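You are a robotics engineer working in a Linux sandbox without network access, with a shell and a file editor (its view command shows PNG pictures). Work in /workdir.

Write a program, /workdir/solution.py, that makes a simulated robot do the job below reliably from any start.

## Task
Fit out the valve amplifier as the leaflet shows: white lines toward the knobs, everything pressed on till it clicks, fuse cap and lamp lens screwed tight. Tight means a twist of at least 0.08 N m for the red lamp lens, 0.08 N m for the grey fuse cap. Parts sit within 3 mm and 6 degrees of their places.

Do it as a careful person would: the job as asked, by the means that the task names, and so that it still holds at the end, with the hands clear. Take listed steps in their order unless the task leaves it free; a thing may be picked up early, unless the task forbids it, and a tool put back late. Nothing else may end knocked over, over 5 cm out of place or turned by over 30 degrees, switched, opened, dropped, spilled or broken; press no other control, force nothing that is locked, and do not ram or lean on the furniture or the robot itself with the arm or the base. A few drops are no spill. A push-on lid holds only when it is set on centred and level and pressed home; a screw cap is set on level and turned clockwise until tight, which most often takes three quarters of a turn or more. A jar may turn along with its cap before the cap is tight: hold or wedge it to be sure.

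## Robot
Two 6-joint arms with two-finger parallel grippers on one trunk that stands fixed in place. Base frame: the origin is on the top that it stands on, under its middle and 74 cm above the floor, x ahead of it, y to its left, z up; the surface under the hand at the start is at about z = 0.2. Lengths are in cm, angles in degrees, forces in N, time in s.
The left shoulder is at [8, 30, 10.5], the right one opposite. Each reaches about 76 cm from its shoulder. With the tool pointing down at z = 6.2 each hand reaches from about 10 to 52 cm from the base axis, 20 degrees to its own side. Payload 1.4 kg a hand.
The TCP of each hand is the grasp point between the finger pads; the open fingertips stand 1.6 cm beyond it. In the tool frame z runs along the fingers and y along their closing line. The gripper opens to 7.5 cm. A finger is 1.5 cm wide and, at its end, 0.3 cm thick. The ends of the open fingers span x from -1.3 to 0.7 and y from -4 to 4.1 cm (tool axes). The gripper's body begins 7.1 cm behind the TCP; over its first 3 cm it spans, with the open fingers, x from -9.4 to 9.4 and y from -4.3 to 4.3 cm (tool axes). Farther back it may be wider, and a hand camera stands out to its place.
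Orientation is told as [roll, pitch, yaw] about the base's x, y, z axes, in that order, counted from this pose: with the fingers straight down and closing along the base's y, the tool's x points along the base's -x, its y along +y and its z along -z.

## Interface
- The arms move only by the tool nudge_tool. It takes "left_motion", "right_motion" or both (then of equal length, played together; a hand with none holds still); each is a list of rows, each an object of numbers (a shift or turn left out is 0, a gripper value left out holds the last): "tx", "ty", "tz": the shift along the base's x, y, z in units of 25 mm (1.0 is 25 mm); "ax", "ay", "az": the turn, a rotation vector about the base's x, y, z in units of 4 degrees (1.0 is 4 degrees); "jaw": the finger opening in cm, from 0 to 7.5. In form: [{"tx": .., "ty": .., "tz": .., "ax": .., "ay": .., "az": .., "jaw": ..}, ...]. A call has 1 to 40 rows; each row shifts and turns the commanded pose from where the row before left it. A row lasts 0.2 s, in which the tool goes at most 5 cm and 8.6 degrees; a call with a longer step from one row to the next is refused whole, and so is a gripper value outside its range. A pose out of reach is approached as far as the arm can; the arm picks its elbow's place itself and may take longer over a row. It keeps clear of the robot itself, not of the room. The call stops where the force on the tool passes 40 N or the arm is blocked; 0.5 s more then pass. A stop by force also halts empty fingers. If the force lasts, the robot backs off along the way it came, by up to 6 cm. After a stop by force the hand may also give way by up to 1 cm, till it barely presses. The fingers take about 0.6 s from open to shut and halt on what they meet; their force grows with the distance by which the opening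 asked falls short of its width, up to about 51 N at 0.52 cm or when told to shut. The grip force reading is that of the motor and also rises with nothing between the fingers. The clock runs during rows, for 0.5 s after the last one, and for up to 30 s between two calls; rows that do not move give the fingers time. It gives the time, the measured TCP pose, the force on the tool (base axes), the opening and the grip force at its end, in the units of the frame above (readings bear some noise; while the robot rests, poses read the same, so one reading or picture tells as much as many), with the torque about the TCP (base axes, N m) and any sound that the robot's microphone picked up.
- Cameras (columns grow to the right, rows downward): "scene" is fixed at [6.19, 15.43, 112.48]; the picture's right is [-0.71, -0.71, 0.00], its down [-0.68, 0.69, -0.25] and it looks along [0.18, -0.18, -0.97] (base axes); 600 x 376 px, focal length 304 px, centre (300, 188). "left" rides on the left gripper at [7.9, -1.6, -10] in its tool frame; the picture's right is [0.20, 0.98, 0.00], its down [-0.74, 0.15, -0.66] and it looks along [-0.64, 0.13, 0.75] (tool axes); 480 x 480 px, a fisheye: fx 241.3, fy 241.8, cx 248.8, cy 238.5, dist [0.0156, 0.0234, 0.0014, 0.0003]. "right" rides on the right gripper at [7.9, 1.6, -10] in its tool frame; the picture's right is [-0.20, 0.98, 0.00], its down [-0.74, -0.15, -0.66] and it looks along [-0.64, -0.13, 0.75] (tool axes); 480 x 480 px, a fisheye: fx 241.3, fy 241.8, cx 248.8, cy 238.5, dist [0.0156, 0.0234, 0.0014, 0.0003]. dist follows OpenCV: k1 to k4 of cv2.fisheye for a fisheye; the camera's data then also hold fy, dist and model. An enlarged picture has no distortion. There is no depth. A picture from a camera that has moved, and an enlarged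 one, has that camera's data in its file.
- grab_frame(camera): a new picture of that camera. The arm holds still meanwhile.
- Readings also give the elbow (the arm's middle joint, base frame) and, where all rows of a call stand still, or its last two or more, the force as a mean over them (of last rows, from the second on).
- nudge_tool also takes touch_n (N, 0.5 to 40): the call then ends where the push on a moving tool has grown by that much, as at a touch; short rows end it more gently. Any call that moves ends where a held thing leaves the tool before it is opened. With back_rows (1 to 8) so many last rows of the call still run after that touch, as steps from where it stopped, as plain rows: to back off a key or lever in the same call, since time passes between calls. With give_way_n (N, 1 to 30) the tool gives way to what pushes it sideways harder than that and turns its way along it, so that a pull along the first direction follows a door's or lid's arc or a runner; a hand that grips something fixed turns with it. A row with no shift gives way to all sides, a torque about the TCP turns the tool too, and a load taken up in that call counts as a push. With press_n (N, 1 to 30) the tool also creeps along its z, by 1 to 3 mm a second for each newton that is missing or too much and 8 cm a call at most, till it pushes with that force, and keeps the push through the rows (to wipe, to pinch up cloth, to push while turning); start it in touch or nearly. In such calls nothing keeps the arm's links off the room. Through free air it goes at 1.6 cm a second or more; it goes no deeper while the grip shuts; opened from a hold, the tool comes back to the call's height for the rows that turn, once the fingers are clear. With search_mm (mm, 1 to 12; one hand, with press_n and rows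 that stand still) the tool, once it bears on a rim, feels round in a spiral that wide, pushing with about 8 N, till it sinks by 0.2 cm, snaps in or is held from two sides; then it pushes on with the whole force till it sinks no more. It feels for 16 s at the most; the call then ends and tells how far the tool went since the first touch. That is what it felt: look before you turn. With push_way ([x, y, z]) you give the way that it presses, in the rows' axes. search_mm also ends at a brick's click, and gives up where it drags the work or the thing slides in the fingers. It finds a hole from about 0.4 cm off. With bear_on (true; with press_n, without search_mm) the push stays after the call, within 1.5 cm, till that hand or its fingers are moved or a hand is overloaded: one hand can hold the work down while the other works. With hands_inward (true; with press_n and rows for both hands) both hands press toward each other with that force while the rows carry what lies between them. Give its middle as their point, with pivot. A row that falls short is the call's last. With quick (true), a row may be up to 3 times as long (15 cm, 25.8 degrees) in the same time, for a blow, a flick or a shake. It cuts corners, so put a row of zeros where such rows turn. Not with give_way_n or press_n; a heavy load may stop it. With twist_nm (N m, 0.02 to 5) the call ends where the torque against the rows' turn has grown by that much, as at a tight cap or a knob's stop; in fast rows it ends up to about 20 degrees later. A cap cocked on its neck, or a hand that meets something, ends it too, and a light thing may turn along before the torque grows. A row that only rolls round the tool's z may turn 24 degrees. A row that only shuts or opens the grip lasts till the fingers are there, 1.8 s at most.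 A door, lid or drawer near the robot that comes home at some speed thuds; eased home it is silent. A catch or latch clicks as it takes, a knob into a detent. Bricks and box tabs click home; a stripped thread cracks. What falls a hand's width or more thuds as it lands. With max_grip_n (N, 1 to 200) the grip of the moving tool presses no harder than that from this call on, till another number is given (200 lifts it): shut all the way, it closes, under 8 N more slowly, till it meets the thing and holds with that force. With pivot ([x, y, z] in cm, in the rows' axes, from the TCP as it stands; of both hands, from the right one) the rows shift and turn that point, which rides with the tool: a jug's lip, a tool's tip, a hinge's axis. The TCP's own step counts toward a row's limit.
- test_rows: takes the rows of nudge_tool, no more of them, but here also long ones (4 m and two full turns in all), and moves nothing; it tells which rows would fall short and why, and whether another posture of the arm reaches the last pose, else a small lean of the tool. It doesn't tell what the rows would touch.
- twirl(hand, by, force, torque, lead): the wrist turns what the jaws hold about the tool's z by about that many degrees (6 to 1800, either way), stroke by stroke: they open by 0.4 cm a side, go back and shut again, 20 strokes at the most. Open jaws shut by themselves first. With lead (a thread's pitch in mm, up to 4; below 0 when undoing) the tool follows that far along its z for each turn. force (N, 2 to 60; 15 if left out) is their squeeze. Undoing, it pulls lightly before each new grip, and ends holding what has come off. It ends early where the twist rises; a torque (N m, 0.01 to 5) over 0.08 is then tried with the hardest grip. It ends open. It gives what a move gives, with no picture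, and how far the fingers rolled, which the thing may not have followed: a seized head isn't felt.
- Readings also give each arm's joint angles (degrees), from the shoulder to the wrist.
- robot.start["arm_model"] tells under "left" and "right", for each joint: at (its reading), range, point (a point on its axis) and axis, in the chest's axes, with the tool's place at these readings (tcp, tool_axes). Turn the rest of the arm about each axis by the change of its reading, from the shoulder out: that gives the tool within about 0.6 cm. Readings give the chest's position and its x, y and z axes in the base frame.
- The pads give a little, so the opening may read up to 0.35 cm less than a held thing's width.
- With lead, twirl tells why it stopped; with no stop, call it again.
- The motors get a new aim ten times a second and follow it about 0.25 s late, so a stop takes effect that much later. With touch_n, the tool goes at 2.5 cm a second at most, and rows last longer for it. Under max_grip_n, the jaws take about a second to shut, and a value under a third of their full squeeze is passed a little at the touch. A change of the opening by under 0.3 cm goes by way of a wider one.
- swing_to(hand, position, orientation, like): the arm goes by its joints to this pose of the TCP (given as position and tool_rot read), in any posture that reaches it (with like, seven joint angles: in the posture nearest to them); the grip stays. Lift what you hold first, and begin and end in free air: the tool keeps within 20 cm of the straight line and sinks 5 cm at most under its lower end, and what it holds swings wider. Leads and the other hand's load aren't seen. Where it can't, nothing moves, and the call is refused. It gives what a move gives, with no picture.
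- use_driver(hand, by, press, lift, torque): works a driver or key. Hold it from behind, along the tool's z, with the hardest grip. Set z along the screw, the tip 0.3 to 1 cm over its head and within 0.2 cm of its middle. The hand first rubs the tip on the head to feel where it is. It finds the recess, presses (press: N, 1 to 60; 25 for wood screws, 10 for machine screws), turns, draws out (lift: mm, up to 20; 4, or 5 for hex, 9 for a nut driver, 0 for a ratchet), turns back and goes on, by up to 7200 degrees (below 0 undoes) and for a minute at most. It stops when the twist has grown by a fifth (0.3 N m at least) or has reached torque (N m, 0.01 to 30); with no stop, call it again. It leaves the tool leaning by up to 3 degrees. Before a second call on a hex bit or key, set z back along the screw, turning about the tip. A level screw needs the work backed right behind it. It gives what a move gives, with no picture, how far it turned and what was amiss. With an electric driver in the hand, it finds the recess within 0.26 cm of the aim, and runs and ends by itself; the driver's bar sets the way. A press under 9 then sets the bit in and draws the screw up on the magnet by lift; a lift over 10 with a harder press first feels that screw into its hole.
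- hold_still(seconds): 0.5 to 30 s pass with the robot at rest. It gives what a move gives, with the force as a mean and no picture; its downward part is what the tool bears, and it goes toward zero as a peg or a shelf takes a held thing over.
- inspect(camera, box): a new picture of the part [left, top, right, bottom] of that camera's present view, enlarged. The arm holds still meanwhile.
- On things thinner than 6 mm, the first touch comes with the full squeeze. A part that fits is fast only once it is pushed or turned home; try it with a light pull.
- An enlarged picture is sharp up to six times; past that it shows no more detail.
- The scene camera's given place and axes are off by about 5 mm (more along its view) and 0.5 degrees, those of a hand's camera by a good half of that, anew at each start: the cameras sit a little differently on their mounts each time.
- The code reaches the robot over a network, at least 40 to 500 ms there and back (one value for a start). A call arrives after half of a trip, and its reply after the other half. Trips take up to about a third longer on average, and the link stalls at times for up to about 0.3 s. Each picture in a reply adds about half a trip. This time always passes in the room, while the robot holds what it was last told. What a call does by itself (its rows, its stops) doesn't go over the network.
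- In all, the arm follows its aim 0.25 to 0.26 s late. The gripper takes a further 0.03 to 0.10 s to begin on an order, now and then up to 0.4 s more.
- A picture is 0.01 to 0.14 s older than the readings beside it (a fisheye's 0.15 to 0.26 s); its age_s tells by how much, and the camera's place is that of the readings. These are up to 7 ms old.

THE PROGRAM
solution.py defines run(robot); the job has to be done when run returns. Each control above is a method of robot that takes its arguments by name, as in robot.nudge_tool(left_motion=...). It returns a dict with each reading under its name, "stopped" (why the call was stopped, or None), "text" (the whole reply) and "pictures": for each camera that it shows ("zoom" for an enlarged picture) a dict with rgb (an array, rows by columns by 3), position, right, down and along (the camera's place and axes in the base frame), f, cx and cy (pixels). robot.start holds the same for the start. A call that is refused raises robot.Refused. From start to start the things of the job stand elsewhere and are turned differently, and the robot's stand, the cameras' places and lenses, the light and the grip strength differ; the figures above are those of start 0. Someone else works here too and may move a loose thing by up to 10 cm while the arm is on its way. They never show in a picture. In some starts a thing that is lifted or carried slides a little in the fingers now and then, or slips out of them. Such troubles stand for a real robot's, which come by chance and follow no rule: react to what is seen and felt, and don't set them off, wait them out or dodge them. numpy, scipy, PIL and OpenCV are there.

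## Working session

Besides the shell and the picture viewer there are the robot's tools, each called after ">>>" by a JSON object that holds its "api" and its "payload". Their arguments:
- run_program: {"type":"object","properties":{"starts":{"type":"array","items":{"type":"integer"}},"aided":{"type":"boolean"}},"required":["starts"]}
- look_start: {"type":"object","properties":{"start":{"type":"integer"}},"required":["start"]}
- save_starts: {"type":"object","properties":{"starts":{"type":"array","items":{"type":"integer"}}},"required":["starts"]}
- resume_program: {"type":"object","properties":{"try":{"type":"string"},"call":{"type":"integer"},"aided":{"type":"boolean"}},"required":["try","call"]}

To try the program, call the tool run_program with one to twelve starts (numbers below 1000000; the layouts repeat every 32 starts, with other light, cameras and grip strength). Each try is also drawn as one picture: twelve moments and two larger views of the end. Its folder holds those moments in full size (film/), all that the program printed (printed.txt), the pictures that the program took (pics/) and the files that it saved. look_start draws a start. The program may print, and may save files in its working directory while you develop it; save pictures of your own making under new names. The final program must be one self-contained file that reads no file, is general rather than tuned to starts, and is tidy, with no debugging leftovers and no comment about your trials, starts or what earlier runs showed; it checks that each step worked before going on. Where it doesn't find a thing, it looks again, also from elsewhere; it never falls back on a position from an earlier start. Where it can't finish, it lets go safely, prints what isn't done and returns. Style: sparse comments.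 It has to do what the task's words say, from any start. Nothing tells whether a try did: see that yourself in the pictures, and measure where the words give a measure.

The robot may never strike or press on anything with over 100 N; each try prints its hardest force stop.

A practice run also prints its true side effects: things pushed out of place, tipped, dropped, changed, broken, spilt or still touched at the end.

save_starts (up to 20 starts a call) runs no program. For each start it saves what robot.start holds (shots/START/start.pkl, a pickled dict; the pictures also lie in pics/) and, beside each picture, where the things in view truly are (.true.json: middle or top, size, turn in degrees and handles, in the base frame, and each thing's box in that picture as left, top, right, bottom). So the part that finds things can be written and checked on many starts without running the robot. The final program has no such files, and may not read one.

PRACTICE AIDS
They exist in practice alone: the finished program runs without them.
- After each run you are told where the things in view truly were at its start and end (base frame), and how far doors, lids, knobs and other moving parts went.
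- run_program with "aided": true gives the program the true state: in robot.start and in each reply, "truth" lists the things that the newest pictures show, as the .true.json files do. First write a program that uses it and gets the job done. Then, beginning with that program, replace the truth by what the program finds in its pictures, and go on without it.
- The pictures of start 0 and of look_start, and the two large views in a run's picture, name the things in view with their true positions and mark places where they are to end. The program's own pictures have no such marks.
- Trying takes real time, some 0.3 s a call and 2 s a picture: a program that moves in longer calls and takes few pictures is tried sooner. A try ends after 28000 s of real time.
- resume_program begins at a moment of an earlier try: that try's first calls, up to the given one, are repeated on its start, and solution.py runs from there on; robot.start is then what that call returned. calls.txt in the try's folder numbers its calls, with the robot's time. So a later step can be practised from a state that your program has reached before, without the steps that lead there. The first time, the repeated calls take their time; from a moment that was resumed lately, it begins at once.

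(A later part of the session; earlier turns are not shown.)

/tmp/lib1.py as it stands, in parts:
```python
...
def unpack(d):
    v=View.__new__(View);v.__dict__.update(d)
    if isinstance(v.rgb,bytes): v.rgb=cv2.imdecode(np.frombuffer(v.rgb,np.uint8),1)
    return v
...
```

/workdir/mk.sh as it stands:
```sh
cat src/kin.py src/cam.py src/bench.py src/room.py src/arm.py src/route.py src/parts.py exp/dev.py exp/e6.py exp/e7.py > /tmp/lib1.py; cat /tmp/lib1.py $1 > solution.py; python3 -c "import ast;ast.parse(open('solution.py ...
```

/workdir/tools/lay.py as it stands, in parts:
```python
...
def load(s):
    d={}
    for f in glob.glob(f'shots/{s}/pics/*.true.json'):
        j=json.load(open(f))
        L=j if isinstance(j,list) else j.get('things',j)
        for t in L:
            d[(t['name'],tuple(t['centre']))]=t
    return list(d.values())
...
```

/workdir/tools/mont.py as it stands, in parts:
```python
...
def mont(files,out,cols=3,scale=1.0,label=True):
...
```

```bash
cd /workdir; cat src/room.py src/arm.py src/route.py src/parts.py
```

```text
class Solid:
    """A box, or with one radius a cylinder about its z axis."""

    def __init__(self, T, half):
        self.T, self.half = T.astype(np.float32), np.array(half, np.float32)
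        reach = np.abs(T[:3, :3]) @ self.half[[0, -2, -1]]
        self.low, self.high = T[:3, 3] - reach, T[:3, 3] + reach

    def distance(self, P):
        p = np.abs((P - self.T[:3, 3]) @ self.T[:3, :3]).T
        d = (p if len(self.half) == 3 else np.stack([np.hypot(p[0], p[1]), p[2]])) - self.half[:, None]
        return np.sqrt((np.maximum(d, 0) ** 2).sum(0)) + np.minimum(d.max(0), 0)


def box(low, high, T=np.eye(4)):
    low, high = np.array(low, float), np.array(high, float)
    return Solid(T @ pose(p=(low + high) / 2), (high - low) / 2)


def frame(z, x=(1.0, 0.0, 0.0)):
    """Rotation with the given z axis, its x axis as near to x as can be."""
    z = unit(z)
    y = np.cross(z, x)
    y = unit(y if np.linalg.norm(y) > 1e-3 else np.cross(z, (0.3, 1.0, 0.2)))
    return np.c_[np.cross(y, z), y, z]


def rod(a, b, radius):
    a, b = np.array(a, float), np.array(b, float)
    return Solid(pose(frame(b - a), (a + b) / 2), (radius, np.linalg.norm(b - a) / 2))


def clearance(P, radii, solids, most=6.0):
    """Least distance of each set of balls (N, S, 3) from the solids."""
    P = P.astype(np.float32)
    room = np.full(len(P), most)
    low, high = (P - radii[:, None]).min(1), (P + radii[:, None]).max(1)
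    for solid in solids:
        gap = np.maximum(solid.low - high, low - solid.high).max(1)
        near = np.flatnonzero((gap < room) & (room > -1))
        if len(near):
            d = solid.distance(P[near].reshape(-1, 3)).reshape(len(near), -1) - radii
            room[near] = np.minimum(room[near], d.min(1))
    return room


FINGER = np.array([(x, r, z, r) for z, r, xs in (
    (1.4, 0.2, (-0.8, -0.2, 0.4)), (0.7, 0.27, (-1.35, -0.5, 0.35)), (0.0, 0.35, (-2.0, -0.9, 0.25)),
    (-1.0, 0.55, (-2.7, -1.3, 0.1)), (-2.2, 0.8, (-3.5, -1.8, -0.1)), (-3.8, 1.25, (-5.0, -2.8, -0.6)),
    (-5.6, 1.5, (-8.3, -6.0, -3.4, -0.8))) for x in xs])
PALM = np.array([(x, y, -7.6, 1.7) for x in (-8.2, -5.6, -3.1, -0.5) for y in (-3.1, 0.0, 3.1)]
                + [(-4.4, 0, -11, 3.5), (-4.4, 0, -14, 3.5), (-4.4, 0, -17, 4.6), (-8.5, 0, -10, 1.9)])
BOOM = np.array([(8.5, 1.7, -10.9, 2.1), (5.8, 1.3, -10.8, 1.1), (3.4, 1.0, -10.6, 1.1), (1.0, 0.6, -10.4, 1.1)])


def hand_balls(hand, jaw):
    """Balls (x, y, z, radius) that fill the gripper and its camera, in the tool frame."""
    finger = FINGER + (0, jaw / 2, 0, 0)
    return np.r_[finger, finger * (1, -1, 1, 1), PALM, BOOM * (1, -SIDE[hand], 1, 1)]


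def link_balls(joints):
    """Balls along the upper arm and forearm, from the joints that chain() gives."""
    shares = np.array([(0.35, 0.65, 0, 0), (0, 1, 0, 0), (0, 0.75, 0.25, 0), (0, 0.5, 0.5, 0), (0, 0.25, 0.75, 0),
                       (0, 0, 1, 0), (0, 0, 0.5, 0.5)])
    return shares @ joints, np.array([4.5, 7.0, 6.5, 5.5, 5.0, 5.0, 6.0])


def chassis_solids(T):
    solids = [box((-11.5, -16, 0), (11.5, 16, DECK), T)]
    for s in (1, -1):
        solids += [box((5.5, 11 * s - 4.2, DECK), (10.5, 11 * s + 4.2, 13.2), T),
                   box((4.2, 11 * s - 3.3, DECK), (11.6, 11 * s + 3.3, 12.3), T)]
    return solids


def leaflet_solids(front, left, right):
    slope = spin(1, 34.5)
    middle = np.array([front + 1.3, (left + right) / 2, 7.0]) + slope @ (3.0, 0, 16.5)
    return [box((front, right, 0), (front + 21, left, 7.0)), Solid(pose(slope, middle), (3.2, (left - right) / 2 - 1.2, 17.5))]


def bench_solids(base):
    """The leaflet, the neighbouring workplaces and the robot's own stand."""
    solids = leaflet_solids(15.8, 22.8, -22.8) + leaflet_solids(15.5, 88, 44.6) + leaflet_solids(2.5, -53.5, -90)
    solids += [box((-12.5, 38.6, 0), (6.5, 57, 1.6)), box((9, 40.5, 0), (13, 56, 3.0)), box((-12, 57, 0), (11, 76, 5.6)),
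               box((-30, -95, 0), (2, -60, 9))]
    for s in (1, -1):
        solids += [box((2.4, 30 * s - 10.1, 0), (9.6, 30 * s + 10.1, 1.0), base),
                   rod(apply(base, (6, 30 * s, 0)), apply(base, (6, 30 * s, 7)), 4.6),
                   rod(apply(base, (6, 30 * s, 7)), apply(base, (6, 30 * s, 14.5)), 6.2)]
    return solids + [rod(apply(base, (0, 0, 0)), apply(base, (0, 0, 3)), 5.3), box((-25, -3, 0), (3, 3, 60), base)]


class Snag(Exception):
    """A step did not go as it should."""


LAG = np.array([0.42, 1.1, 1.3, 1.25, 1.05, 0.85])  # degrees by which friction keeps a joint behind its aim
PLAY = np.array([0.16, 0.05, 0.03, 0.04, 0.11, 0.09])
STIFFNESS = np.radians([80, 80, 80, 10, 10, 10])  # N m a degree
ERROR_SPREAD = np.r_[1.0, 0.6, 0.6, 3, 3, 3, [0.3] * 3, [0.2] * 3, [1.2] * 3, 0.7, 0.7, 0.01]


def read_pose(reply, hand):
    R = Rotation.from_euler("xyz", reply[hand + "_tool_rot"], degrees=True).as_matrix()
    return pose(R @ TOOL_DOWN, reply[hand + "_position"])


def difference(A, B):
    """Shift and turn that lead from pose A to pose B."""
    return np.concatenate([B[..., :3, 3] - A[..., :3, 3], rotvec(B[..., :3, :3] @ np.swapaxes(A[..., :3, :3], -1, -2))], -1)


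class Arm:
    """One arm: what its readings say, where it truly is, and how to move it."""

    def __init__(self, robot, hand):
        self.robot, self.hand = robot, hand
        self.lens = View(robot.start["pictures"][hand])
        self.told_mount = inv(read_pose(robot.start, hand)) @ self.lens.told
        self.stand = np.eye(4)
        self.sights = []
        self.jaw = 7.5
        self.load = np.zeros((0, 4))
        self.note(robot.start)
        self.aim, self.adrift = self.q.copy(), True
        self.set_error(np.zeros(18))

    def note(self, reply):
        hand = self.hand
        self.reply, self.gap = reply, reply[hand + "_finger_gap"]
        q = from_reading(hand, reply[hand + "_joint angles"])
        weight = np.repeat([2.0, 1.0], 3)
        miss = difference(fk(hand, q), read_pose(reply, hand)) * weight
        self.q = q + np.linalg.lstsq(np.r_[jacobian(hand, q) * weight[:, None], np.eye(6)], np.r_[miss, np.zeros(6)], rcond=None)[0]
        return reply

    def set_error(self, x):
        self.error, self.offset = x, x[:6]
        self.mount = nudged(self.told_mount, x[6:12])
        foot = pose(p=(SHOULDER_X, SIDE[self.hand] * SHOULDER_Y, SHOULDER_Z))
        self.base = self.stand @ nudged(foot, x[12:]) @ inv(foot)

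    @property
    def links(self):
        """Joint angles on the far side of the gears' play."""
        return self.q - PLAY * np.clip((self.aim - self.q) / LAG * 1.2, -1, 1)

    def pose_at(self, q):
        return self.base @ fk(self.hand, q + self.offset)

    @property
    def tool(self):
        return self.pose_at(self.links)

    def joints_for(self, T):
        q, margin = ik(self.hand, inv(self.base) @ T)
        q, span = q - self.offset, limits(self.hand)
        return q, np.minimum(margin + 2, np.minimum(q - span[:, 0], span[:, 1] - q).min(-1))

    def learn(self, view, places):
        """Refits the arm's errors with one more view whose true pose is known from the given landmarks."""
        seen = view.project(places).ravel()
        J = np.stack([view.project(places, nudged(view.T, d)).ravel() - seen for d in np.eye(6) * 0.01], 1) / 0.01
        spread = np.linalg.inv(J.T @ J / 0.08 ** 2 + np.eye(6) * 0.01) + np.diag(np.repeat([0.03, 0.07], 3) ** 2)
        self.sights.append((self.links, view.T, np.linalg.inv(np.linalg.cholesky(spread))))
        q, T, white = map(np.array, zip(*self.sights))

        def misfit(x):
            self.set_error(x)
            return np.r_[(white @ difference(T, self.pose_at(q) @ self.mount)[..., None]).ravel(), x / ERROR_SPREAD]
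        self.set_error(least_squares(misfit, self.error, loss="soft_l1", f_scale=2.0, x_scale=ERROR_SPREAD).x)

    def balls(self, q, jaw=None, load=None):
        T, joints = chain(self.hand, q + self.offset)
        T = self.base @ T
        own = np.r_[hand_balls(self.hand, self.jaw if jaw is None else jaw), self.load if load is None else load]
        centres, radii = link_balls(apply(self.base, joints))
        return np.concatenate([own[:, :3] @ T[:, :3, :3].transpose(0, 2, 1) + T[:, None, :3, 3], centres], 1), np.r_[own[:, 3], radii]

    def solids(self):
        T, joints = chain(self.hand, self.q + self.offset)
        joints = apply(self.base, joints)
        return [rod(a, b, 7.0) for a, b in zip(joints, joints[1:])] + [box((-10, -7, -22), (10, 7, 2), self.base @ T)]

    def look(self, place=None, half=None):
        """A picture of the hand camera: all of it, or enlarged about a place."""
        T = self.tool @ self.mount
        if place is None:
            return View(self.robot.grab_frame(camera=self.hand)["pictures"][self.hand], T)
        uv = self.lens.project(place, T)
        size = float(np.clip(self.lens.f[0] * math.atan2(half, np.linalg.norm(place - T[:3, 3])), 40, 170))
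        uv = np.clip(uv, size, 480 - size)
        frame_box = [float(v) for v in np.r_[uv - size, uv + size]]
        return View(self.robot.inspect(camera=self.hand, box=frame_box)["pictures"]["zoom"], T)

    def follow(self, aims, jaw=None, **options):
        """Plays joint aims as rows, one a row; tells whether all of them ran."""
        span = limits(self.hand)
        for at in range(0, len(aims), 40):
            part = np.clip(aims[at:at + 40], span[:, 0] + 0.2, span[:, 1] - 0.2)
            T = fk(self.hand, np.r_[[self.aim], part])
            steps = difference(T[:-1], T[1:]) / np.repeat([2.5, 4.0], 3)
            rows = [dict(zip(("tx", "ty", "tz", "ax", "ay", "az"), map(float, step))) for step in steps]
            if jaw is not None:
                rows[0]["jaw"] = self.jaw = float(np.clip(jaw, 0, 7.5))
            reply = self.note(self.robot.nudge_tool(**{self.hand + "_motion": rows}, **options))
            self.aim = part[-1]
            if reply["stopped"] or "out of reach" in reply["text"]:
                self.aim, self.adrift = self.q.copy(), True
                return False
        return True

    def wait(self, rows=1, jaw=None, **options):
        return self.follow([self.aim] * rows, jaw, **options)

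    def anchor(self):
        """Gives the motors a known aim again after a call that ended on its own."""
        T = fk(self.hand, self.q)
        angles = Rotation.from_matrix(T[:3, :3] @ TOOL_DOWN).as_euler("xyz", degrees=True)
        aim = self.q.copy()
        try:
            self.note(self.robot.swing_to(hand=self.hand, position=[float(v) for v in T[:3, 3]],
                                          orientation=[float(v) for v in angles], like=to_reading(self.hand, aim)))
            self.aim, self.adrift = aim, bool(self.reply["stopped"])
        except self.robot.Refused:
            pass

    def spaced(self, path, pace, turn):
        """Joint aims along a path, so spaced that no row exceeds the pace (cm) or the turn (degrees)."""
        aims = []
        for a, b in zip(path, path[1:]):
            fine = np.linspace(a, b, 41)
            T = fk(self.hand, fine)
            d = difference(T[:-1], T[1:])
            rows = np.maximum(np.linalg.norm(d[:, :3], axis=1) / pace, np.linalg.norm(d[:, 3:], axis=1) / turn)
            rows = np.r_[0, np.cumsum(np.maximum(rows, np.abs(b - a).max() / 40 / (1.5 * turn)) + 1e-9)]
            marks = np.interp(np.linspace(0, rows[-1], math.ceil(rows[-1]) + 1)[1:], rows, np.linspace(0, 1, 41))
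            aims += [a + m * (b - a) for m in marks]
        return aims

    def travel(self, path, jaw=None):
        if self.adrift:
            self.anchor()
        way = path[-1] - path[-2]
        end = path[-1] + LAG * np.clip(way, -0.8, 0.8)
        if not self.follow(self.spaced([self.aim] + list(path[1:-1]) + [end], 4.2, 8.2), jaw):
            raise Snag("the %s arm was stopped on its way" % self.hand)

    def line(self, A, B, pace, turn=3.0):
        """Joint angles along the straight way between two tool poses."""
        d = difference(A, B)
        count = max(1, math.ceil(np.linalg.norm(d[:3]) / pace), math.ceil(np.linalg.norm(d[3:]) / turn))
        q, margin = self.joints_for(np.array([nudged(A, d * k / count) for k in range(count + 1)]))
        if margin[1:].min() < -0.5:
            raise Snag("out of the %s arm's reach" % self.hand)
        return q

    def lead(self, q):
        """Aims that make the joints pass through the angles q[1:] in spite of their friction."""
        ahead = np.clip(self.aim - self.q, -LAG * 1.3, LAG * 1.3)
        aims, rest = [], q[0].copy()
        for b in q[1:]:
            moving = np.abs(b - rest) > 0.08
            ahead = np.where(moving, np.sign(b - rest) * (LAG * 0.85 + PLAY), ahead)
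            rest = np.where(moving, b, rest)
            aims.append(b + ahead)
        return aims

    def glide(self, T, pace=1.0, **options):
        return self.follow(self.lead(self.line(self.tool, T, pace)), **options)


RAISED = np.array([0.0, -15.0, 80.0, 65.0, 0.0, 0.0])
EFFORT = np.array([0.7, 0.7, 0.6, 0.45, 0.4, 0.35])  # about the cm that a degree of each joint moves the hand


def route(start, goal, room_at, rng):
    """A joint path that keeps clear of everything; room_at gives the clearance of postures."""
    ends = np.array([start, goal])
    tight = np.minimum(room_at(ends) - 0.25, 3.0)

    def length(a, b):
        return np.linalg.norm((b - a) * EFFORT, axis=-1)

    def free(a, b):
        q = np.linspace(a, b, int(length(a, b) / 1.3) + 2)
        need = np.minimum((tight + 0.12 * length(q[:, None], ends)).min(1), 3.0)
        return all((room_at(q[k::4]) >= need[k::4]).all() for k in (2, 0)) and (room_at(q[1::2]) >= need[1::2]).all()

    def shortened(path):
        for k in range(len(path) - 1, 1, -1):
            if free(path[0], path[k]):
                return [path[0]] + shortened(path[k:])
        return path if len(path) < 3 else [path[0]] + shortened(path[1:])

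    def raised(q, share):
        return q + (RAISED - q) * share * np.array([0, 1, 1, 1, 0.7, 0])

    if free(start, goal):
        return [start, goal]
    for share in (0.25, 0.5, 0.75, 1.0):
        path = [start, raised(start, share), raised(goal, share), goal]
        if all(free(path[k], path[k + 1]) for k in (1, 0, 2)):
            return shortened(path)
    trees = [[(start, None)], [(goal, None)]]
    for _ in range(500):
        via = raised(start + (goal - start) * rng.uniform(-0.1, 1.1, 6), rng.uniform(0, 1)) + rng.normal(0, 10, 6)
        via = np.clip(via, (-140, -40, 35, -80, -80, -112), (140, 100, 165, 84, 80, 112))
        reached = []
        for tree in trees:
            node = min(tree, key=lambda n: length(n[0], via))
            if free(node[0], via):
                tree.append((via, node))
                reached.append(tree[-1])
            else:
                step = node[0] + (via - node[0]) * min(0.5, 6 / length(node[0], via))
                if free(node[0], step):
                    tree.append((step, node))
        if len(reached) == 2:
            halves = [[], []]
            for half, node in zip(halves, reached):
                while node:
                    half.append(node[0])
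                    node = node[1]
            return shortened(halves[0][::-1] + halves[1][1:])
    raise Snag("no clear way for the arm")


class Kind:
    """A sort of part. Its frame has z along its axis, from its foot, and x toward its white line."""

    def __init__(self, name, body, grips, keyed=False):
        self.name, self.body, self.grips, self.keyed = name, body, grips, keyed
        self.length, self.radius = body[-1][1], max(r for _, _, r in body)
        self.balls = np.array([(0, 0, s, r) for a, b, r in body for s in
                               np.linspace(min(a + 0.8 * r, (a + b) / 2), max(b - 0.8 * r, (a + b) / 2), math.ceil((b - a) / r))])

    def solids(self, T):
        return [Solid(T @ pose(p=(0, 0, (a + b) / 2)), (r, (b - a) / 2)) for a, b, r in self.body]

    def width(self, s):
        return 2 * max(r for a, b, r in self.body if b > s - 0.5 and a < s + 2)


PLUG = [(0, 1.4, 1.0), (1.4, 3.4, 1.5)]
CAPACITOR = Kind("blue capacitor", [(0, 1.4, 1.0), (1.4, 2.6, 1.5), (2.6, 8.9, 1.75)], (6.4, 5.0, 7.8), True)
SMALL = Kind("small red valve", PLUG + [(3.4, 7.8, 1.4)], (5.0, 5.9), True)
TALL = Kind("tall black valve", PLUG + [(3.4, 10.0, 1.65)], (6.8, 5.4, 8.1), True)
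BIG = Kind("big brown valve", PLUG + [(3.4, 5.5, 1.8), (5.5, 8.9, 2.2), (8.9, 11.6, 1.6)], (7.7,), True)
CAN = Kind("screening can", [(0, 8.5, 1.9)], (6.4, 7.4))
FUSE = Kind("fuse", [(0, 3.2, 0.3)], (2.9,))
CAP = Kind("grey fuse cap", [(0, 2.3, 1.1)], (1.4,))
LENS = Kind("red lamp lens", [(0, 1.9, 1.15)], (1.2,))
BIG_KNOB = Kind("big cream knob", [(0, 2.0, 1.6)], (1.2,))
KNOB = Kind("small black knob", [(0, 2.0, 1.1)], (1.2,))
PAD = np.array([-0.2, 0.0, 1.0])  # the point of the tool that is laid on a part's axis


def grasp_poses(turn, tilt, height):
    """Tool poses in a part's frame. At turn 0 the camera is on the white line's side; tilt lowers the camera."""
    turn, tilt, height = np.broadcast_arrays(turn, tilt, height)
    G = np.zeros(turn.shape + (4, 4))
    G[..., :3, :3] = spin(2, turn + 180) @ spin(1, -tilt) @ TOOL_DOWN
    G[..., :3, 3] = height[..., None] * UP - G[..., :3, :3] @ PAD
    G[..., 3, 3] = 1
    return G
```

```bash
cd /workdir; cat exp/dev.py exp/e6.py exp/e7.py exp/r7.py
```

```text
import time, pickle, builtins, os, sys, traceback
np.set_printoptions(precision=2,suppress=True,linewidth=220)
def log(*a):
    with open('log.txt','a') as f: builtins.print('[%d %.0fs p%d]'%(DEV['n'],DEV['clock'],DEV['pics']),*a,file=f)
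DEV={'n':0,'clock':0,'pics':0,'truth':{},'t0':time.time()}
class Spy:
    def __init__(self,robot):
        self.r=robot;self.start=robot.start;self.Refused=robot.Refused
        DEV['last']=robot.start.get('truth')
    def __getattr__(self,k):
        def f(**kw):
            DEV['n']+=1
            try: r=getattr(self.r,k)(**kw)
            except self.Refused as e: log('REFUSED',k,e);raise
            DEV['clock']=r.get('clock',DEV['clock']);DEV['pics']+=len(r['pictures'])
            if r['pictures']: DEV['last']=r.get('truth')
            else:
                x=[l for l in r['text'].split('\n') if not l.startswith(('clock','left_','right_','chest')) and 'joints allow' not in l]
                if x or r['stopped']: log('  TEXT',k,r['stopped'],x)
            return r
        return f


def tool(p, az=0, tilt=0, roll=0):
    return pose(spin(2, az) @ spin(1, -tilt) @ spin(2, roll) @ TOOL_DOWN, p)

class Job:
    def __init__(self,robot):
        self.robot=robot
        self.arms={h:Arm(robot,h) for h in SIDE}
        self.rng=np.random.default_rng(1)
        self.scene=View(robot.start['pictures']['scene'])
        self.loose=[]
    def scene_look(self,place=None,half=None):
        s=self.scene
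        if place is None: return View(self.robot.grab_frame(camera='scene')['pictures']['scene'],s.T)
        h,w=s.rgb.shape[:2]
        k=np.clip(half*s.f[0]/np.linalg.norm(place-s.eye),h/12,h/2)*np.array([w/h,1])
        uv=np.clip(s.project(place),k,np.array([w,h])-k)
        return View(self.robot.inspect(camera='scene',box=[float(v) for v in np.r_[uv-k,uv+k]])['pictures']['zoom'],s.T)
    def room(self,arm,q,skip=(),**kw):
        P,r=arm.balls(q,**kw)
        other=[a for a in self.arms.values() if a is not arm][0]
        return np.minimum(clearance(P,r,self.fixed+self.loose+other.solids()),(P[...,2]-r).min(1)-MAT) if len(q) else np.zeros(0)
    def go(self,arm,q,jaw=None):
        t=time.process_time();path=route(arm.q,q,lambda q:self.room(arm,q),self.rng)
        log('go',arm.hand,q,len(path),'cpu %.2f'%(time.process_time()-t));arm.travel(path,jaw)
    def park(self,arm):
        self.go(arm,RAISED+[SIDE[arm.hand]*75,0,0,0,0,0])
    def setup(self):
        for arm in self.arms.values():
            q=ik(arm.hand,nudged(fk(arm.hand,arm.q),np.array([0,0,12,0,-28,0])))[0]
            arm.travel([arm.q,q,RAISED,RAISED+[SIDE[arm.hand]*75,0,0,0,0,0]])
        whole=self.scene_look()
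        T=guess_chassis(whole)[0];log('guess',T[:3,3],rotvec(T[:3,:3]))
        self.scene.T=inv(T)@self.scene.told
        v=self.scene_look(np.array([2,0,7.8]),15)
        told=v.T
        S,uv=sight_sockets(v,SOCKETS,2.0,(3,3))
        def place(x): return nudged(pose(spin(2,x[8]),[x[6],x[7],0])@told,x)
        x=least_squares(lambda x:np.r_[(v.project(S,place(x))-uv).ravel()/0.1,x/[.5,.5,.8,.4,.4,.4,20,20,20]],np.zeros(9)).x
        self.scene.T=place(x);stand=pose(spin(2,x[8]),[x[6],x[7],0])@inv(T)
        log('scene',x,len(S),(v.project(S,place(x))-uv).std(),'chassis',inv(stand)[:3,3],rotvec(stand[:3,:3]))
        self.fixed=bench_solids(stand)+chassis_solids(np.eye(4))
        self.loose=[box((-40,-70,0),(35,70,12.5))]
        for arm in self.arms.values():
            arm.stand=stand;arm.set_error(arm.error)
    def calibrate(self,arm,count=8):
        rng=self.rng;N=30000
        T=np.zeros((N,4,4));T[:,3,3]=1
        T[:,:3,:3]=spin(2,rng.uniform(-180,180,N))@spin(1,-rng.uniform(0,55,N))@spin(2,rng.uniform(-120,120,N))@TOOL_DOWN
        T[:,:3,3]=rng.uniform((-16,-22,16),(9,22,25),(N,3))
        q,m=arm.joints_for(T);C=T@arm.mount
        d=unit((SOCKETS-C[:,None,:3,3])@T[:,:3,:3])
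        seen=(d@arm.mount[:3,2]>0.62)&(d[...,0]>-0.42)&(unit(C[:,None,:3,3]-SOCKETS)[...,2]>0.6)
        ok=(m>6)&(seen.sum(1)>=6)&(C[:,0,3]<6)
        q=q[ok];q=q[self.room(arm,q)>3];log('cal cands',len(q))
        pick=[np.argmin(np.abs(q-np.median(q,0)).sum(1))]
        for _ in range(count-1):
            pick.append(np.argmax(np.min([np.linalg.norm((q-q[k])/q.std(0),axis=1) for k in pick],0)))
        todo=list(q[pick[1:]]);nxt=q[pick[0]]
        while True:
            self.go(arm,nxt);arm.wait(2)
            v=arm.look();T0=v.T;o=sight_sockets(v,SOCKETS,2.8,(1.5,4))
            if o:
                A=v.T@inv(T0);log(' sight',len(o[0]),'miss',apply(A,SOCKETS.mean(0))-SOCKETS.mean(0),rotvec(A[:3,:3]),'lag',arm.aim-arm.q)
                arm.learn(v,o[0])
            if not todo: break
            nxt=todo.pop(np.argmin([np.linalg.norm((t-arm.q)*EFFORT) for t in todo]))
        log('error',arm.error)

NAMES={'blue can capacitor':CAPACITOR,'small red valve':SMALL,'big brown valve':BIG,'tall black valve':TALL,'screening can':CAN,'big cream knob':BIG_KNOB,'small black knob':KNOB,'red lamp lens':LENS,'grey fuse cap':CAP,'white cartridge fuse':FUSE}
def truth_parts(truth,yc):
    out=[]
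    for t in truth or []:
        k=NAMES.get(t['name'])
        if not k: continue
        R=spin(2,t['yaw']-90) if t.get('tilt',0)<30 else spin(2,t['yaw'])@spin(1,90)
        out.append([k,pose(R,np.array(t['centre'])-[35,yc,0]-R[:,2]*k.length/2),t])
    return out
def seat(p): return pose(spin(2,180),p)
RACK=[box((-12.7,20,0),(12.7,32.4,2.0))]
def save(job,name):
    r=job.robot;job.robot=None
    for a in job.arms.values(): a.robot=None
    pickle.dump(({k:v for k,v in job.__dict__.items() if k in('yc','G')},job.scene.T,{h:{k:v for k,v in a.__dict__.items() if k not in('lens','reply')} for h,a in job.arms.items()},[(k.name,T) for k,T,*_ in job.parts],DEV['n']),open(name+'.pkl','wb'));job.robot=r
    for a in job.arms.values(): a.robot=r
    log('saved',name)
def set_loose(job,skip=None):
    job.loose=RACK+[s for p in job.parts if p is not skip for s in p[0].solids(p[1])]
def plan(job,part,goal,lift,hands=('left','right'),tilts=np.arange(0,61,5)):
    k,P=part[:2];set_loose(job,part);best=None
    tu,ti,he=[a.ravel() for a in np.meshgrid(np.arange(-180,180,10.),tilts,k.grips[:1])];G=grasp_poses(tu,ti,he)
    for h in hands:
        arm=job.arms[h];jaw=min(7.5,2*k.radius+2.4)
        def ev(T,up,**kw):
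            q,m=arm.joints_for(T);m=np.minimum(m,arm.joints_for(pose(p=(0,0,up))@T)[1]);c=np.full(len(q),1e3);ok=m>3
            r=job.room(arm,q[ok],jaw=jaw,load=np.zeros((0,4)));c[ok]=np.where(r>0.05,ti[ok]/20+np.maximum(0,15-m[ok])/10+np.abs(q[ok,4])/40+np.abs(q[ok,5])/200+np.maximum(0,1-r),1e3);return c
        a=ev(P@G,3);b=ev(goal@G,lift)
        if k.keyed: c=a+b;i=j=c.argmin();c=c[i]
        else: c=a[:,None]+b[None]+1e3*(ti[:,None]!=ti[None]);i,j=np.unravel_index(c.argmin(),c.shape);c=c[i,j]
        if best is None or c<best[0]: best=(c,arm,G[i],goal@G[j]@inv(G[i]),jaw,tu[i],ti[i])
    log('plan',k.name,best[0],best[1].hand,best[5:]);return best[1:5]
def settle(arm,T,point=(0,0,0),tol=0.12,n=6):
    qt=arm.joints_for(T)[0]
    for i in range(n):
        e=apply(T,point)-apply(arm.tool,point)
        if np.linalg.norm(e*[1,1,.5])<tol: break
        d=qt-arm.links;lag=arm.aim-arm.q
        same=(d*lag>0)&(abs(lag)>.5*LAG)
        arm.follow([np.where(abs(d)<0.07,arm.aim,np.where(same,arm.aim+d,np.where(d*lag>0,np.sign(d)*np.maximum(abs(lag),LAG*.7),np.sign(d)*LAG*.7)+arm.q+d))])
    log(' settle',i,apply(T,point)-apply(arm.tool,point),difference(arm.tool,T)[3:])
def show(job,arm,tag,goal):
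    P=arm.tool@inv(job.G);r=arm.reply;h=arm.hand
    log(' ',tag,'off',difference(goal,P),'F',r[h+'_ft_force'],'M',r[h+'_moment'],'gap',arm.gap,r[h+'_grip_force'],'lag',arm.aim-arm.q)
def tr(job,k,near):
    L=[p for p in truth_parts(DEV['last'],job.yc) if p[0] is k]
    if L:
        p=min(L,key=lambda p:np.linalg.norm(p[1][:3,3]-near[:3,3]));log('   truth',p[1][:3,3],'off',p[1][:3,3]-near[:3,3],p[2]['yaw'],p[2].get('tilt'),p[2]['foot_top_z']);return p[1]
def up(T,z): return pose(p=(0,0,z))@T
def pick(job,part,goal,lift,**kw):
    k,P=part[:2]
    arm,G,goal,jaw=plan(job,part,goal,lift,**kw)
    for a in job.arms.values():
        if a is not arm and abs(a.q[0]-SIDE[a.hand]*75)>5: job.park(a)
    set_loose(job);T=P@G
    pre=T@pose(p=(0,0,-(k.length-k.grips[0]+2.5)))
    if arm.joints_for(pre)[1]<1: pre=up(T,3)
    job.go(arm,arm.joints_for(pre)[0],jaw);settle(arm,pre,tol=.25,n=3);arm.glide(T);settle(arm,T)
    arm.wait(4,0,max_grip_n=200);T2=arm.tool
    c=apply(inv(T2)@P,(0,0,k.grips[0]));job.G=inv(P)@T2@pose(p=(0,c[1],0));show(job,arm,'grip',P)
    arm.glide(up(T2,3),.7);set_loose(job,part)
    arm.load=np.c_[apply(inv(job.G),k.balls[:,:3]),k.balls[:,3]]
    H=up(goal,lift)@job.G
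    job.go(arm,arm.joints_for(H)[0]);settle(arm,H,inv(job.G)[:3,3])
    arm.wait();P=arm.tool@inv(job.G);v=arm.look(apply(P,(0,0,k.length*.4)),k.length*.3+2);show(job,arm,'hover',goal);tr(job,k,goal)
    job.data.append((k.name,'hover',v.__dict__,P,arm.tool,arm.gap,arm.hand))
    return arm,goal
def release(job,arm,part,goal):
    k=part[0]
    arm.wait(3,arm.gap+1.5);arm.load=np.zeros((0,4));arm.anchor()
    T=arm.tool@pose(p=(0,0,-(k.length-k.grips[0]+2)))
    arm.glide(T if arm.joints_for(T)[1]>0 else up(arm.tool,2));arm.wait()
    v=arm.look(apply(goal,(0,0,k.length*.4)),k.length*.3+2);T=tr(job,k,goal);part[1]=goal if T is None else T;set_loose(job)
    job.data.append((k.name,'done',v.__dict__,goal,arm.tool,arm.gap,arm.hand));pickle.dump(job.data,open('data.pkl','wb'))
def begin(robot):
    robot=Spy(robot);job=Job(robot);job.setup();job.data=[]
    job.yc=round((inv(job.arms['left'].stand)[1,3]-2.5)/5)*5+2.5
    job.scene_look();job.parts=truth_parts(DEV['last'],job.yc)
    for arm in list(job.arms.values())[::-1]:
        job.calibrate(arm)
        if arm.hand=='right': job.park(arm)
    save(job,'cal');return job
def find(job,k,n=0): return [p for p in job.parts if p[0] is k and p[1][2,2]>.9][n]

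def vantage(job,arm,place,dist,want=None,weight=3.0,hide=None,N=3000):
    rng=job.rng;to=apply(inv(arm.base),place)-(6,30*SIDE[arm.hand],0)
    R=arm.base[:3,:3]@spin(2,math.degrees(math.atan2(to[1],to[0]))+rng.normal(0,35,N))@spin(1,-rng.uniform(-15,70,N))@spin(0,rng.normal(0,20,N))@spin(2,rng.uniform(-115,115,N))@TOOL_DOWN
    d=unit(np.c_[rng.uniform(-0.22,0.05,N),rng.uniform(-.15,.25,N)*SIDE[arm.hand],np.ones(N)])
    ray=np.einsum('nij,nj->ni',R,d);far=dist*rng.uniform(.9,1.5,N)
    eye=place-ray*far[:,None]
    T=np.zeros((N,4,4));T[:,3,3]=1;T[:,:3,:3]=R;T[:,:3,3]=eye-R@arm.mount[:3,3]
    q,m=arm.joints_for(T)
    cost=weight*want(-ray)+far/dist+np.linalg.norm((q-arm.q)*EFFORT,axis=1)/100+100*(m<5)
    order=np.argsort(cost)[:900];order=order[cost[order]<50]
    for k in range(0,len(order),100):
        i=order[k:k+100];ok=job.room(arm,q[i])>2.5
        if hide is not None:
            pts=place+(eye[i,None]-place)*np.linspace(.12,1,24)[:,None];ok&=clearance(pts,np.full(24,1.),hide)>0
        if ok.any(): i=i[ok][0];return q[i],cost[i],-ray[i]
def pack(v):
    d=dict(v.__dict__);d['rgb']=cv2.imencode('.png',v.rgb)[1].tobytes();return d
def unpack(d):
    v=View.__new__(View);v.__dict__.update(d)
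    if isinstance(v.rgb,bytes): v.rgb=cv2.imdecode(np.frombuffer(v.rgb,np.uint8),1)
    return v
def survey(job):
    out=[];s=job.scene;h,w=s.rgb.shape[:2]
    qs=lambda:{h:a.q.copy() for h,a in job.arms.items()}
    G=lattice(np.array([0,0,2.]),(33,46),2).reshape(-1,3);G=G[~((G[:,0]>16)&(abs(G[:,1])<22))];uv=s.project(G);uv=uv[s.inside(uv)]
    n=4 if s.f[0]<380 else 3
    for i in range(n):
        for j in range(n):
            b=np.clip(np.array([i*w/n-6,j*h/n-6,(i+1)*w/n+6,(j+1)*h/n+6]),0,[w,h,w,h])
            if ((uv>b[:2]+6)&(uv<b[2:]-6)).all(1).sum()>4:
                out.append(('scene',pack(View(job.robot.inspect(camera='scene',box=[float(x) for x in b])['pictures']['zoom'],s.T)),qs(),DEV['last']))
    st=[(-21,-7),(-21,-30),(0,-31),(20,-31),(13.5,-4),(-21,14),(-21,36),(0,31),(20,33)]
    for h in ('right','left'):
        arm=job.arms[h];job.calibrate(arm)
        for p in st:
            p=np.array([*p,2.]);
            if (apply(inv(arm.stand),p)[1]>0)!=(h=='left'): continue
            o=vantage(job,arm,p,32,lambda d:np.arccos(d[:,2]))
            log('station',p,o)
            if o is None: continue
            job.go(arm,o[0]);arm.wait();out.append((h,pack(arm.look(p,15)),qs(),DEV['last']))
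        job.park(arm)
    return out

def run(robot):
    job=begin(robot)
    for k,n,si in ((CAPACITOR,1,6),(SMALL,1,0),(BIG,0,2),(CAPACITOR,0,5)):
        try:
            part=find(job,k,n);goal=seat(SOCKETS[si]-[0,0,1.4])
            arm,goal=pick(job,part,goal,2.4);save(job,'hover%d'%si)
            H=up(goal,1.6)@job.G;arm.glide(H,.3);settle(arm,H,inv(job.G)[:3,3]);show(job,arm,'low',goal)
            arm.wait(10,press_n=12,search_mm=4,push_way=[0,0,-1]);show(job,arm,'search',goal)
            arm.look(goal[:3,3]+[0,0,3],4);tr(job,k,goal)
            arm.wait(10,press_n=25,push_way=[0,0,-1]);show(job,arm,'press',goal)
            arm.look(goal[:3,3]+[0,0,3],4);tr(job,k,goal)
            release(job,arm,part,goal)
        except Snag: log(traceback.format_exc());break
```

```bash
cd /workdir; cat exp/r8.py tools/mont.py tools/lay.py tools/yc.py; ls runs/015_start17 runs/015_start17/pics | head -80; python3 -c "
import json
d=json.load(open('shots/17/pics/000_scene.true.json'))
import pprint
for t in (d if isinstance(d,list) else d.get('things',d)): print(t)
" | cut -c1-330
```

```text
def run(robot):
    robot=Spy(robot);job=Job(robot);job.setup()
    job.yc=round((inv(job.arms['left'].stand)[1,3]-2.5)/5)*5+2.5
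    S=survey(job);truth={}
    for L in [robot.start['truth']]+[s[3] for s in S]:
        for t in L: truth[t['name'],tuple(t['centre'])]=t
    truth=list(truth.values());job.parts=truth_parts(truth,job.yc);log(len(job.parts),'parts')
    job.loose=RACK+[rod(apply(T,(0,0,k.length/2))*[1,1,0],apply(T,(0,0,k.length/2))*[1,1,0]+[0,0,t['foot_top_z'][1]],k.radius+1 if T[2,2]>.9 else k.length/2+1) for k,T,t in job.parts]
    C=[]
    for h in ('left','right'):
        arm=job.arms[h]
        todo=[(t['name'],apply(T,(0,0,k.length/2)),k.length/2+1.8,t) for k,T,t in job.parts]
        if job.yc in (-7.5,): todo+=[('fix',np.array([-6.4,y,7.5]),2.,None) for y in (11.8,5.6,0,-6.2,-12.2)]*2+[('rack',np.array([0,26,2.]),12,None)]
        todo=[t for t in todo if (t[1][1]+job.yc>0)==(h=='left')]
        todo.sort(key=lambda t:-SIDE[h]*math.atan2(t[1][1]+job.yc-30*SIDE[h],t[1][0]+29))
        for name,p,half,t in todo:
            first=None
            for n in range(2):
                el=job.rng.uniform(.6,.9) if name=='fix' else .8 if t is None or t.get('tilt',0)<30 else .95
                o=vantage(job,arm,p,20,(lambda d:abs(d[:,2]-el)) if first is None else (lambda d:abs(d@first-.55)+np.maximum(0,.6-d[:,2])*2),hide=job.fixed if name!='fix' else None)
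                if o is None: log('no vantage',name,p);break
                first=o[2]
                try: job.go(arm,o[0])
                except Snag as e: log(e);continue
                arm.wait();C.append((name,p,t,h,pack(arm.look(p,half)),{h:a.q.copy() for h,a in job.arms.items()}))
        job.park(arm)
    pickle.dump(dict(yc=job.yc,truth=truth,survey=S,close=C,arms={h:{k:v for k,v in a.__dict__.items() if k not in('lens','reply','robot')} for h,a in job.arms.items()}),open('data.pkl','wb'))
    if job.yc==-12.5:
        arm=job.arms['right'];L=[]
        job.go(arm,arm.joints_for(tool([0,0,15],25,30))[0])
        def rec(tag,pic):
            arm.wait();v=None
            if pic:
                v=arm.look();T=v.T;v=(T,v.T if sight_sockets(v,SOCKETS,1,(1,2)) and 0 else v.T)
            L.append((tag,arm.aim.copy(),arm.q.copy(),v))
        for js in ((3,4),(2,5),(0,1)):
            for s in (1,-1):
                arm.follow([arm.q+0.0]);m=np.zeros(6);m[list(js)]=s
                for k in range(14):
                    rest=np.where(m!=0,arm.q+m*LAG*.45,arm.aim)
                    arm.follow([rest+m*LAG*(0.4+0.11*k),rest]);rec((js,s,k),js!=(2,5))
        pickle.dump(L,open('servo.pkl','wb'))
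import sys
from PIL import Image, ImageDraw
def mont(files,out,cols=3,scale=1.0,label=True):
    ims=[Image.open(f).convert('RGB') if isinstance(f,str) else Image.fromarray(f) for f in files]
    if scale!=1: ims=[i.resize((int(i.width*scale),int(i.height*scale)),Image.LANCZOS) for i in ims]
    w=max(i.width for i in ims);h=max(i.height for i in ims)
    rows=(len(ims)+cols-1)//cols
    W=Image.new('RGB',(w*min(cols,len(ims)),h*rows))
    for k,i in enumerate(ims):
        if label and isinstance(files[k],str): ImageDraw.Draw(i).text((2,2),'/'.join(files[k].split('/')[-3:]).replace('pics/',''),fill=(255,255,0))
        W.paste(i,((k%cols)*w,(k//cols)*h))
    W.save(out)
if __name__=='__main__':
    mont(sys.argv[4:],sys.argv[1],int(sys.argv[2]),float(sys.argv[3]))
import json,glob,sys
import numpy as np
def load(s):
    d={}
    for f in glob.glob(f'shots/{s}/pics/*.true.json'):
        j=json.load(open(f))
        L=j if isinstance(j,list) else j.get('things',j)
        for t in L:
            d[(t['name'],tuple(t['centre']))]=t
    return list(d.values())
if __name__=='__main__':
    print(open('shots/0/pics/000_left.true.json').read()[:900])
    short={'blue can capacitor':'C','small red valve':'r','big brown valve':'B','tall black valve':'T','screening can':'can','big cream knob':'K','small black knob':'k','red lamp lens':'lens','grey fuse cap':'cap'}
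    for s in range(32):
        if s==23: continue
        L=load(s)
        fu=[t for t in L if 'cartridge' in t['name']]
        yc=fu[0]['centre'][1]-23 if fu else None
        print(s,yc,' '.join(f"{short[t['name']]}({t['centre'][0]:.0f},{t['centre'][1]:.0f}{',L%.0f'%t.get('yaw',0) if t.get('tilt',0)>30 else ''})" for t in sorted(L,key=lambda t:t['name']) if t['name'] in short))
YC={0: -7.5, 1: -12.5, 2: -2.5, 3: -12.5, 4: -12.5, 5: 2.5, 6: -22.5, 7: -2.5, 8: -2.5, 9: -22.5, 10: 2.5, 11: -7.5, 12: -2.5, 13: -22.5, 14: -12.5, 15: -22.5, 16: -2.5, 17: -7.5, 18: -2.5, 19: -22.5, 20: -2.5, 21: -7.5, 22: -32.5, 24: 2.5, 25: -2.5, 26: -12.5, 27: -22.5, 28: -7.5, 29: -2.5, 30: -12.5, 31: -12.5}
runs/015_start17:
calls.txt
data.pkl
film
film.png
log.txt
pics
printed.txt
solution.py

runs/015_start17/pics:
000_left.json
000_left.png
000_right.json
000_right.png
000_scene.json
000_scene.png
006_scene.json
006_scene.png
007_zoom.json
007_zoom.png
008_zoom.json
008_zoom.png
009_zoom.json
009_zoom.png
010_zoom.json
010_zoom.png
011_zoom.json
011_zoom.png
012_zoom.json
012_zoom.png
013_zoom.json
013_zoom.png
017_right.json
017_right.png
020_right.json
020_right.png
024_right.json
024_right.png
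027_right.json
027_right.png
031_right.json
031_right.png
035_right.json
035_right.png
038_right.json
038_right.png
042_right.json
042_right.png
046_zoom.json
046_zoom.png
049_zoom.json
049_zoom.png
053_zoom.json
053_zoom.png
056_zoom.json
056_zoom.png
062_left.json
062_left.png
065_left.json
065_left.png
069_left.json
069_left.png
072_left.json
072_left.png
076_left.json
076_left.png
080_left.json
080_left.png
083_left.json
083_left.png
087_left.json
087_left.png
090_zoom.json
090_zoom.png
094_zoom.json
094_zoom.png
097_zoom.json
097_zoom.png
102_zoom.json
{'name': 'white cartridge fuse', 'centre': [25.4, 15.5, 1.8], 'size': [0.6, 0.6, 3.2], 'yaw': 90.0, 'tilt': 0, 'foot_top_z': [0.2, 3.4]}
{'name': 'blue can capacitor', 'centre': [46.6, 30.6, 1.9], 'size': [3.5, 3.5, 8.9], 'yaw': 35.0, 'tilt': 90, 'foot_top_z': [-0.2, 4.0], 'box': [231, 92, 260, 104]}
{'name': 'blue can capacitor', 'centre': [16.6, 20.5, 4.5], 'size': [3.5, 3.5, 8.9], 'yaw': 63.0, 'tilt': 0, 'foot_top_z': [0.0, 8.9], 'box': [197, 176, 213, 195]}
{'name': 'small red valve', 'centre': [31.8, 30.5, 4.1], 'size': [3.0, 3.0, 7.8], 'yaw': 120.0, 'tilt': 0, 'foot_top_z': [0.2, 8.0], 'box': [207, 121, 220, 138]}
{'name': 'small red valve', 'centre': [14.2, -5.4, 3.9], 'size': [3.0, 3.0, 7.8], 'yaw': -78.0, 'tilt': 0, 'foot_top_z': [0.0, 7.8], 'box': [267, 240, 279, 255]}
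{'name': 'screening can', 'centre': [22.4, -43.3, 4.4], 'size': [3.8, 3.8, 8.5], 'yaw': 85.0, 'tilt': 0, 'foot_top_z': [0.2, 8.7], 'box': [398, 298, 418, 317]}
{'name': 'screening can', 'centre': [51.4, -34.5, 4.4], 'size': [3.8, 3.8, 8.5], 'yaw': 91.0, 'tilt': 3, 'foot_top_z': [0.0, 8.7], 'box': [432, 192, 448, 214]}
{'name': 'big brown valve', 'centre': [44.7, 22.0, 6.4], 'size': [4.4, 4.4, 11.6], 'yaw': -80.0, 'tilt': 0, 'foot_top_z': [0.6, 12.2], 'box': [255, 97, 270, 122]}
{'name': 'big brown valve', 'centre': [12.9, 9.3, 2.0], 'size': [4.4, 4.4, 11.6], 'yaw': 48.0, 'tilt': 84, 'foot_top_z': [-0.9, 4.8], 'box': [209, 213, 250, 231]}
{'name': 'tall black valve', 'centre': [44.6, 15.5, 5.6], 'size': [3.3, 3.3, 10.0], 'yaw': -106.0, 'tilt': 0, 'foot_top_z': [0.6, 10.6], 'box': [274, 112, 286, 133]}
{'name': 'grey fuse cap', 'centre': [49.6, -41.7, 1.3], 'size': [2.2, 2.2, 2.3], 'yaw': 110.0, 'tilt': 0, 'foot_top_z': [0.1, 2.5], 'box': [448, 221, 458, 231]}
{'name': 'red lamp lens', 'centre': [19.2, -34.7, 1.0], 'size': [2.3, 2.3, 1.9], 'yaw': -36.0, 'tilt': 5, 'foot_top_z': [0.0, 2.1], 'box': [367, 295, 376, 304]}
{'name': 'big cream knob', 'centre': [30.0, -36.6, 1.2], 'size': [3.2, 3.2, 2.0], 'yaw': -109.0, 'tilt': 0, 'foot_top_z': [0.2, 2.2], 'box': [394, 265, 406, 277]}
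{'name': 'small black knob', 'centre': [32.3, -29.0, 1.2], 'size': [2.2, 2.2, 2.0], 'yaw': -71.0, 'tilt': 0, 'foot_top_z': [0.2, 2.2], 'box': [377, 244, 385, 252]}
{'name': 'small black knob', 'centre': [15.4, -13.2, 1.0], 'size': [2.2, 2.2, 2.0], 'yaw': 122.0, 'tilt': 0, 'foot_top_z': [0.0, 2.0], 'box': [295, 259, 303, 268]}
{'name': 'clamp bridge', 'centre': [38.9, 38.3, 0.6], 'size': [15.0, 3.8, 0.8], 'yaw': -99.0, 'tilt': 0, 'foot_top_z': [0.2, 1.0], 'box': [190, 86, 232, 125]}
```

View /workdir/start0/pics/000_scene.png

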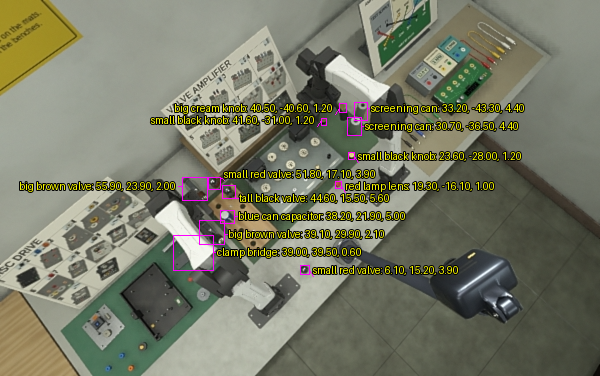

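```bash
cd /workdir; sh mk.sh exp/r8.py; cat > /tmp/v1.py <<'E'
import sys;sys.path[:0]=['/tmp','tools']
from lib1 import *
from mont import mont
for s in (17,1,20):
    D=pickle.load(open(f'runs/015_start{s}/data.pkl','rb'))
    print(s,len(D['survey']),len(D['close']),[unpack(c[1]).rgb.shape for c in D['survey']][::4],unpack(D['close'][0][4]).rgb.shape)
    mont([cv2.resize(unpack(c[4]).rgb,(240,240),interpolation=cv2.INTER_AREA) for c in D['close']],f'/tmp/c{s}.png',8)
E
python3 /tmp/v1.py
```

```text
17 13 52 [(376, 600, 3), (376, 600, 3), (480, 480, 3), (480, 480, 3)] (480, 480, 3)
1 15 30 [(376, 600, 3), (376, 600, 3), (376, 600, 3), (480, 480, 3)] (480, 480, 3)
20 16 30 [(376, 600, 3), (376, 600, 3), (376, 600, 3), (480, 480, 3)] (480, 480, 3)
```

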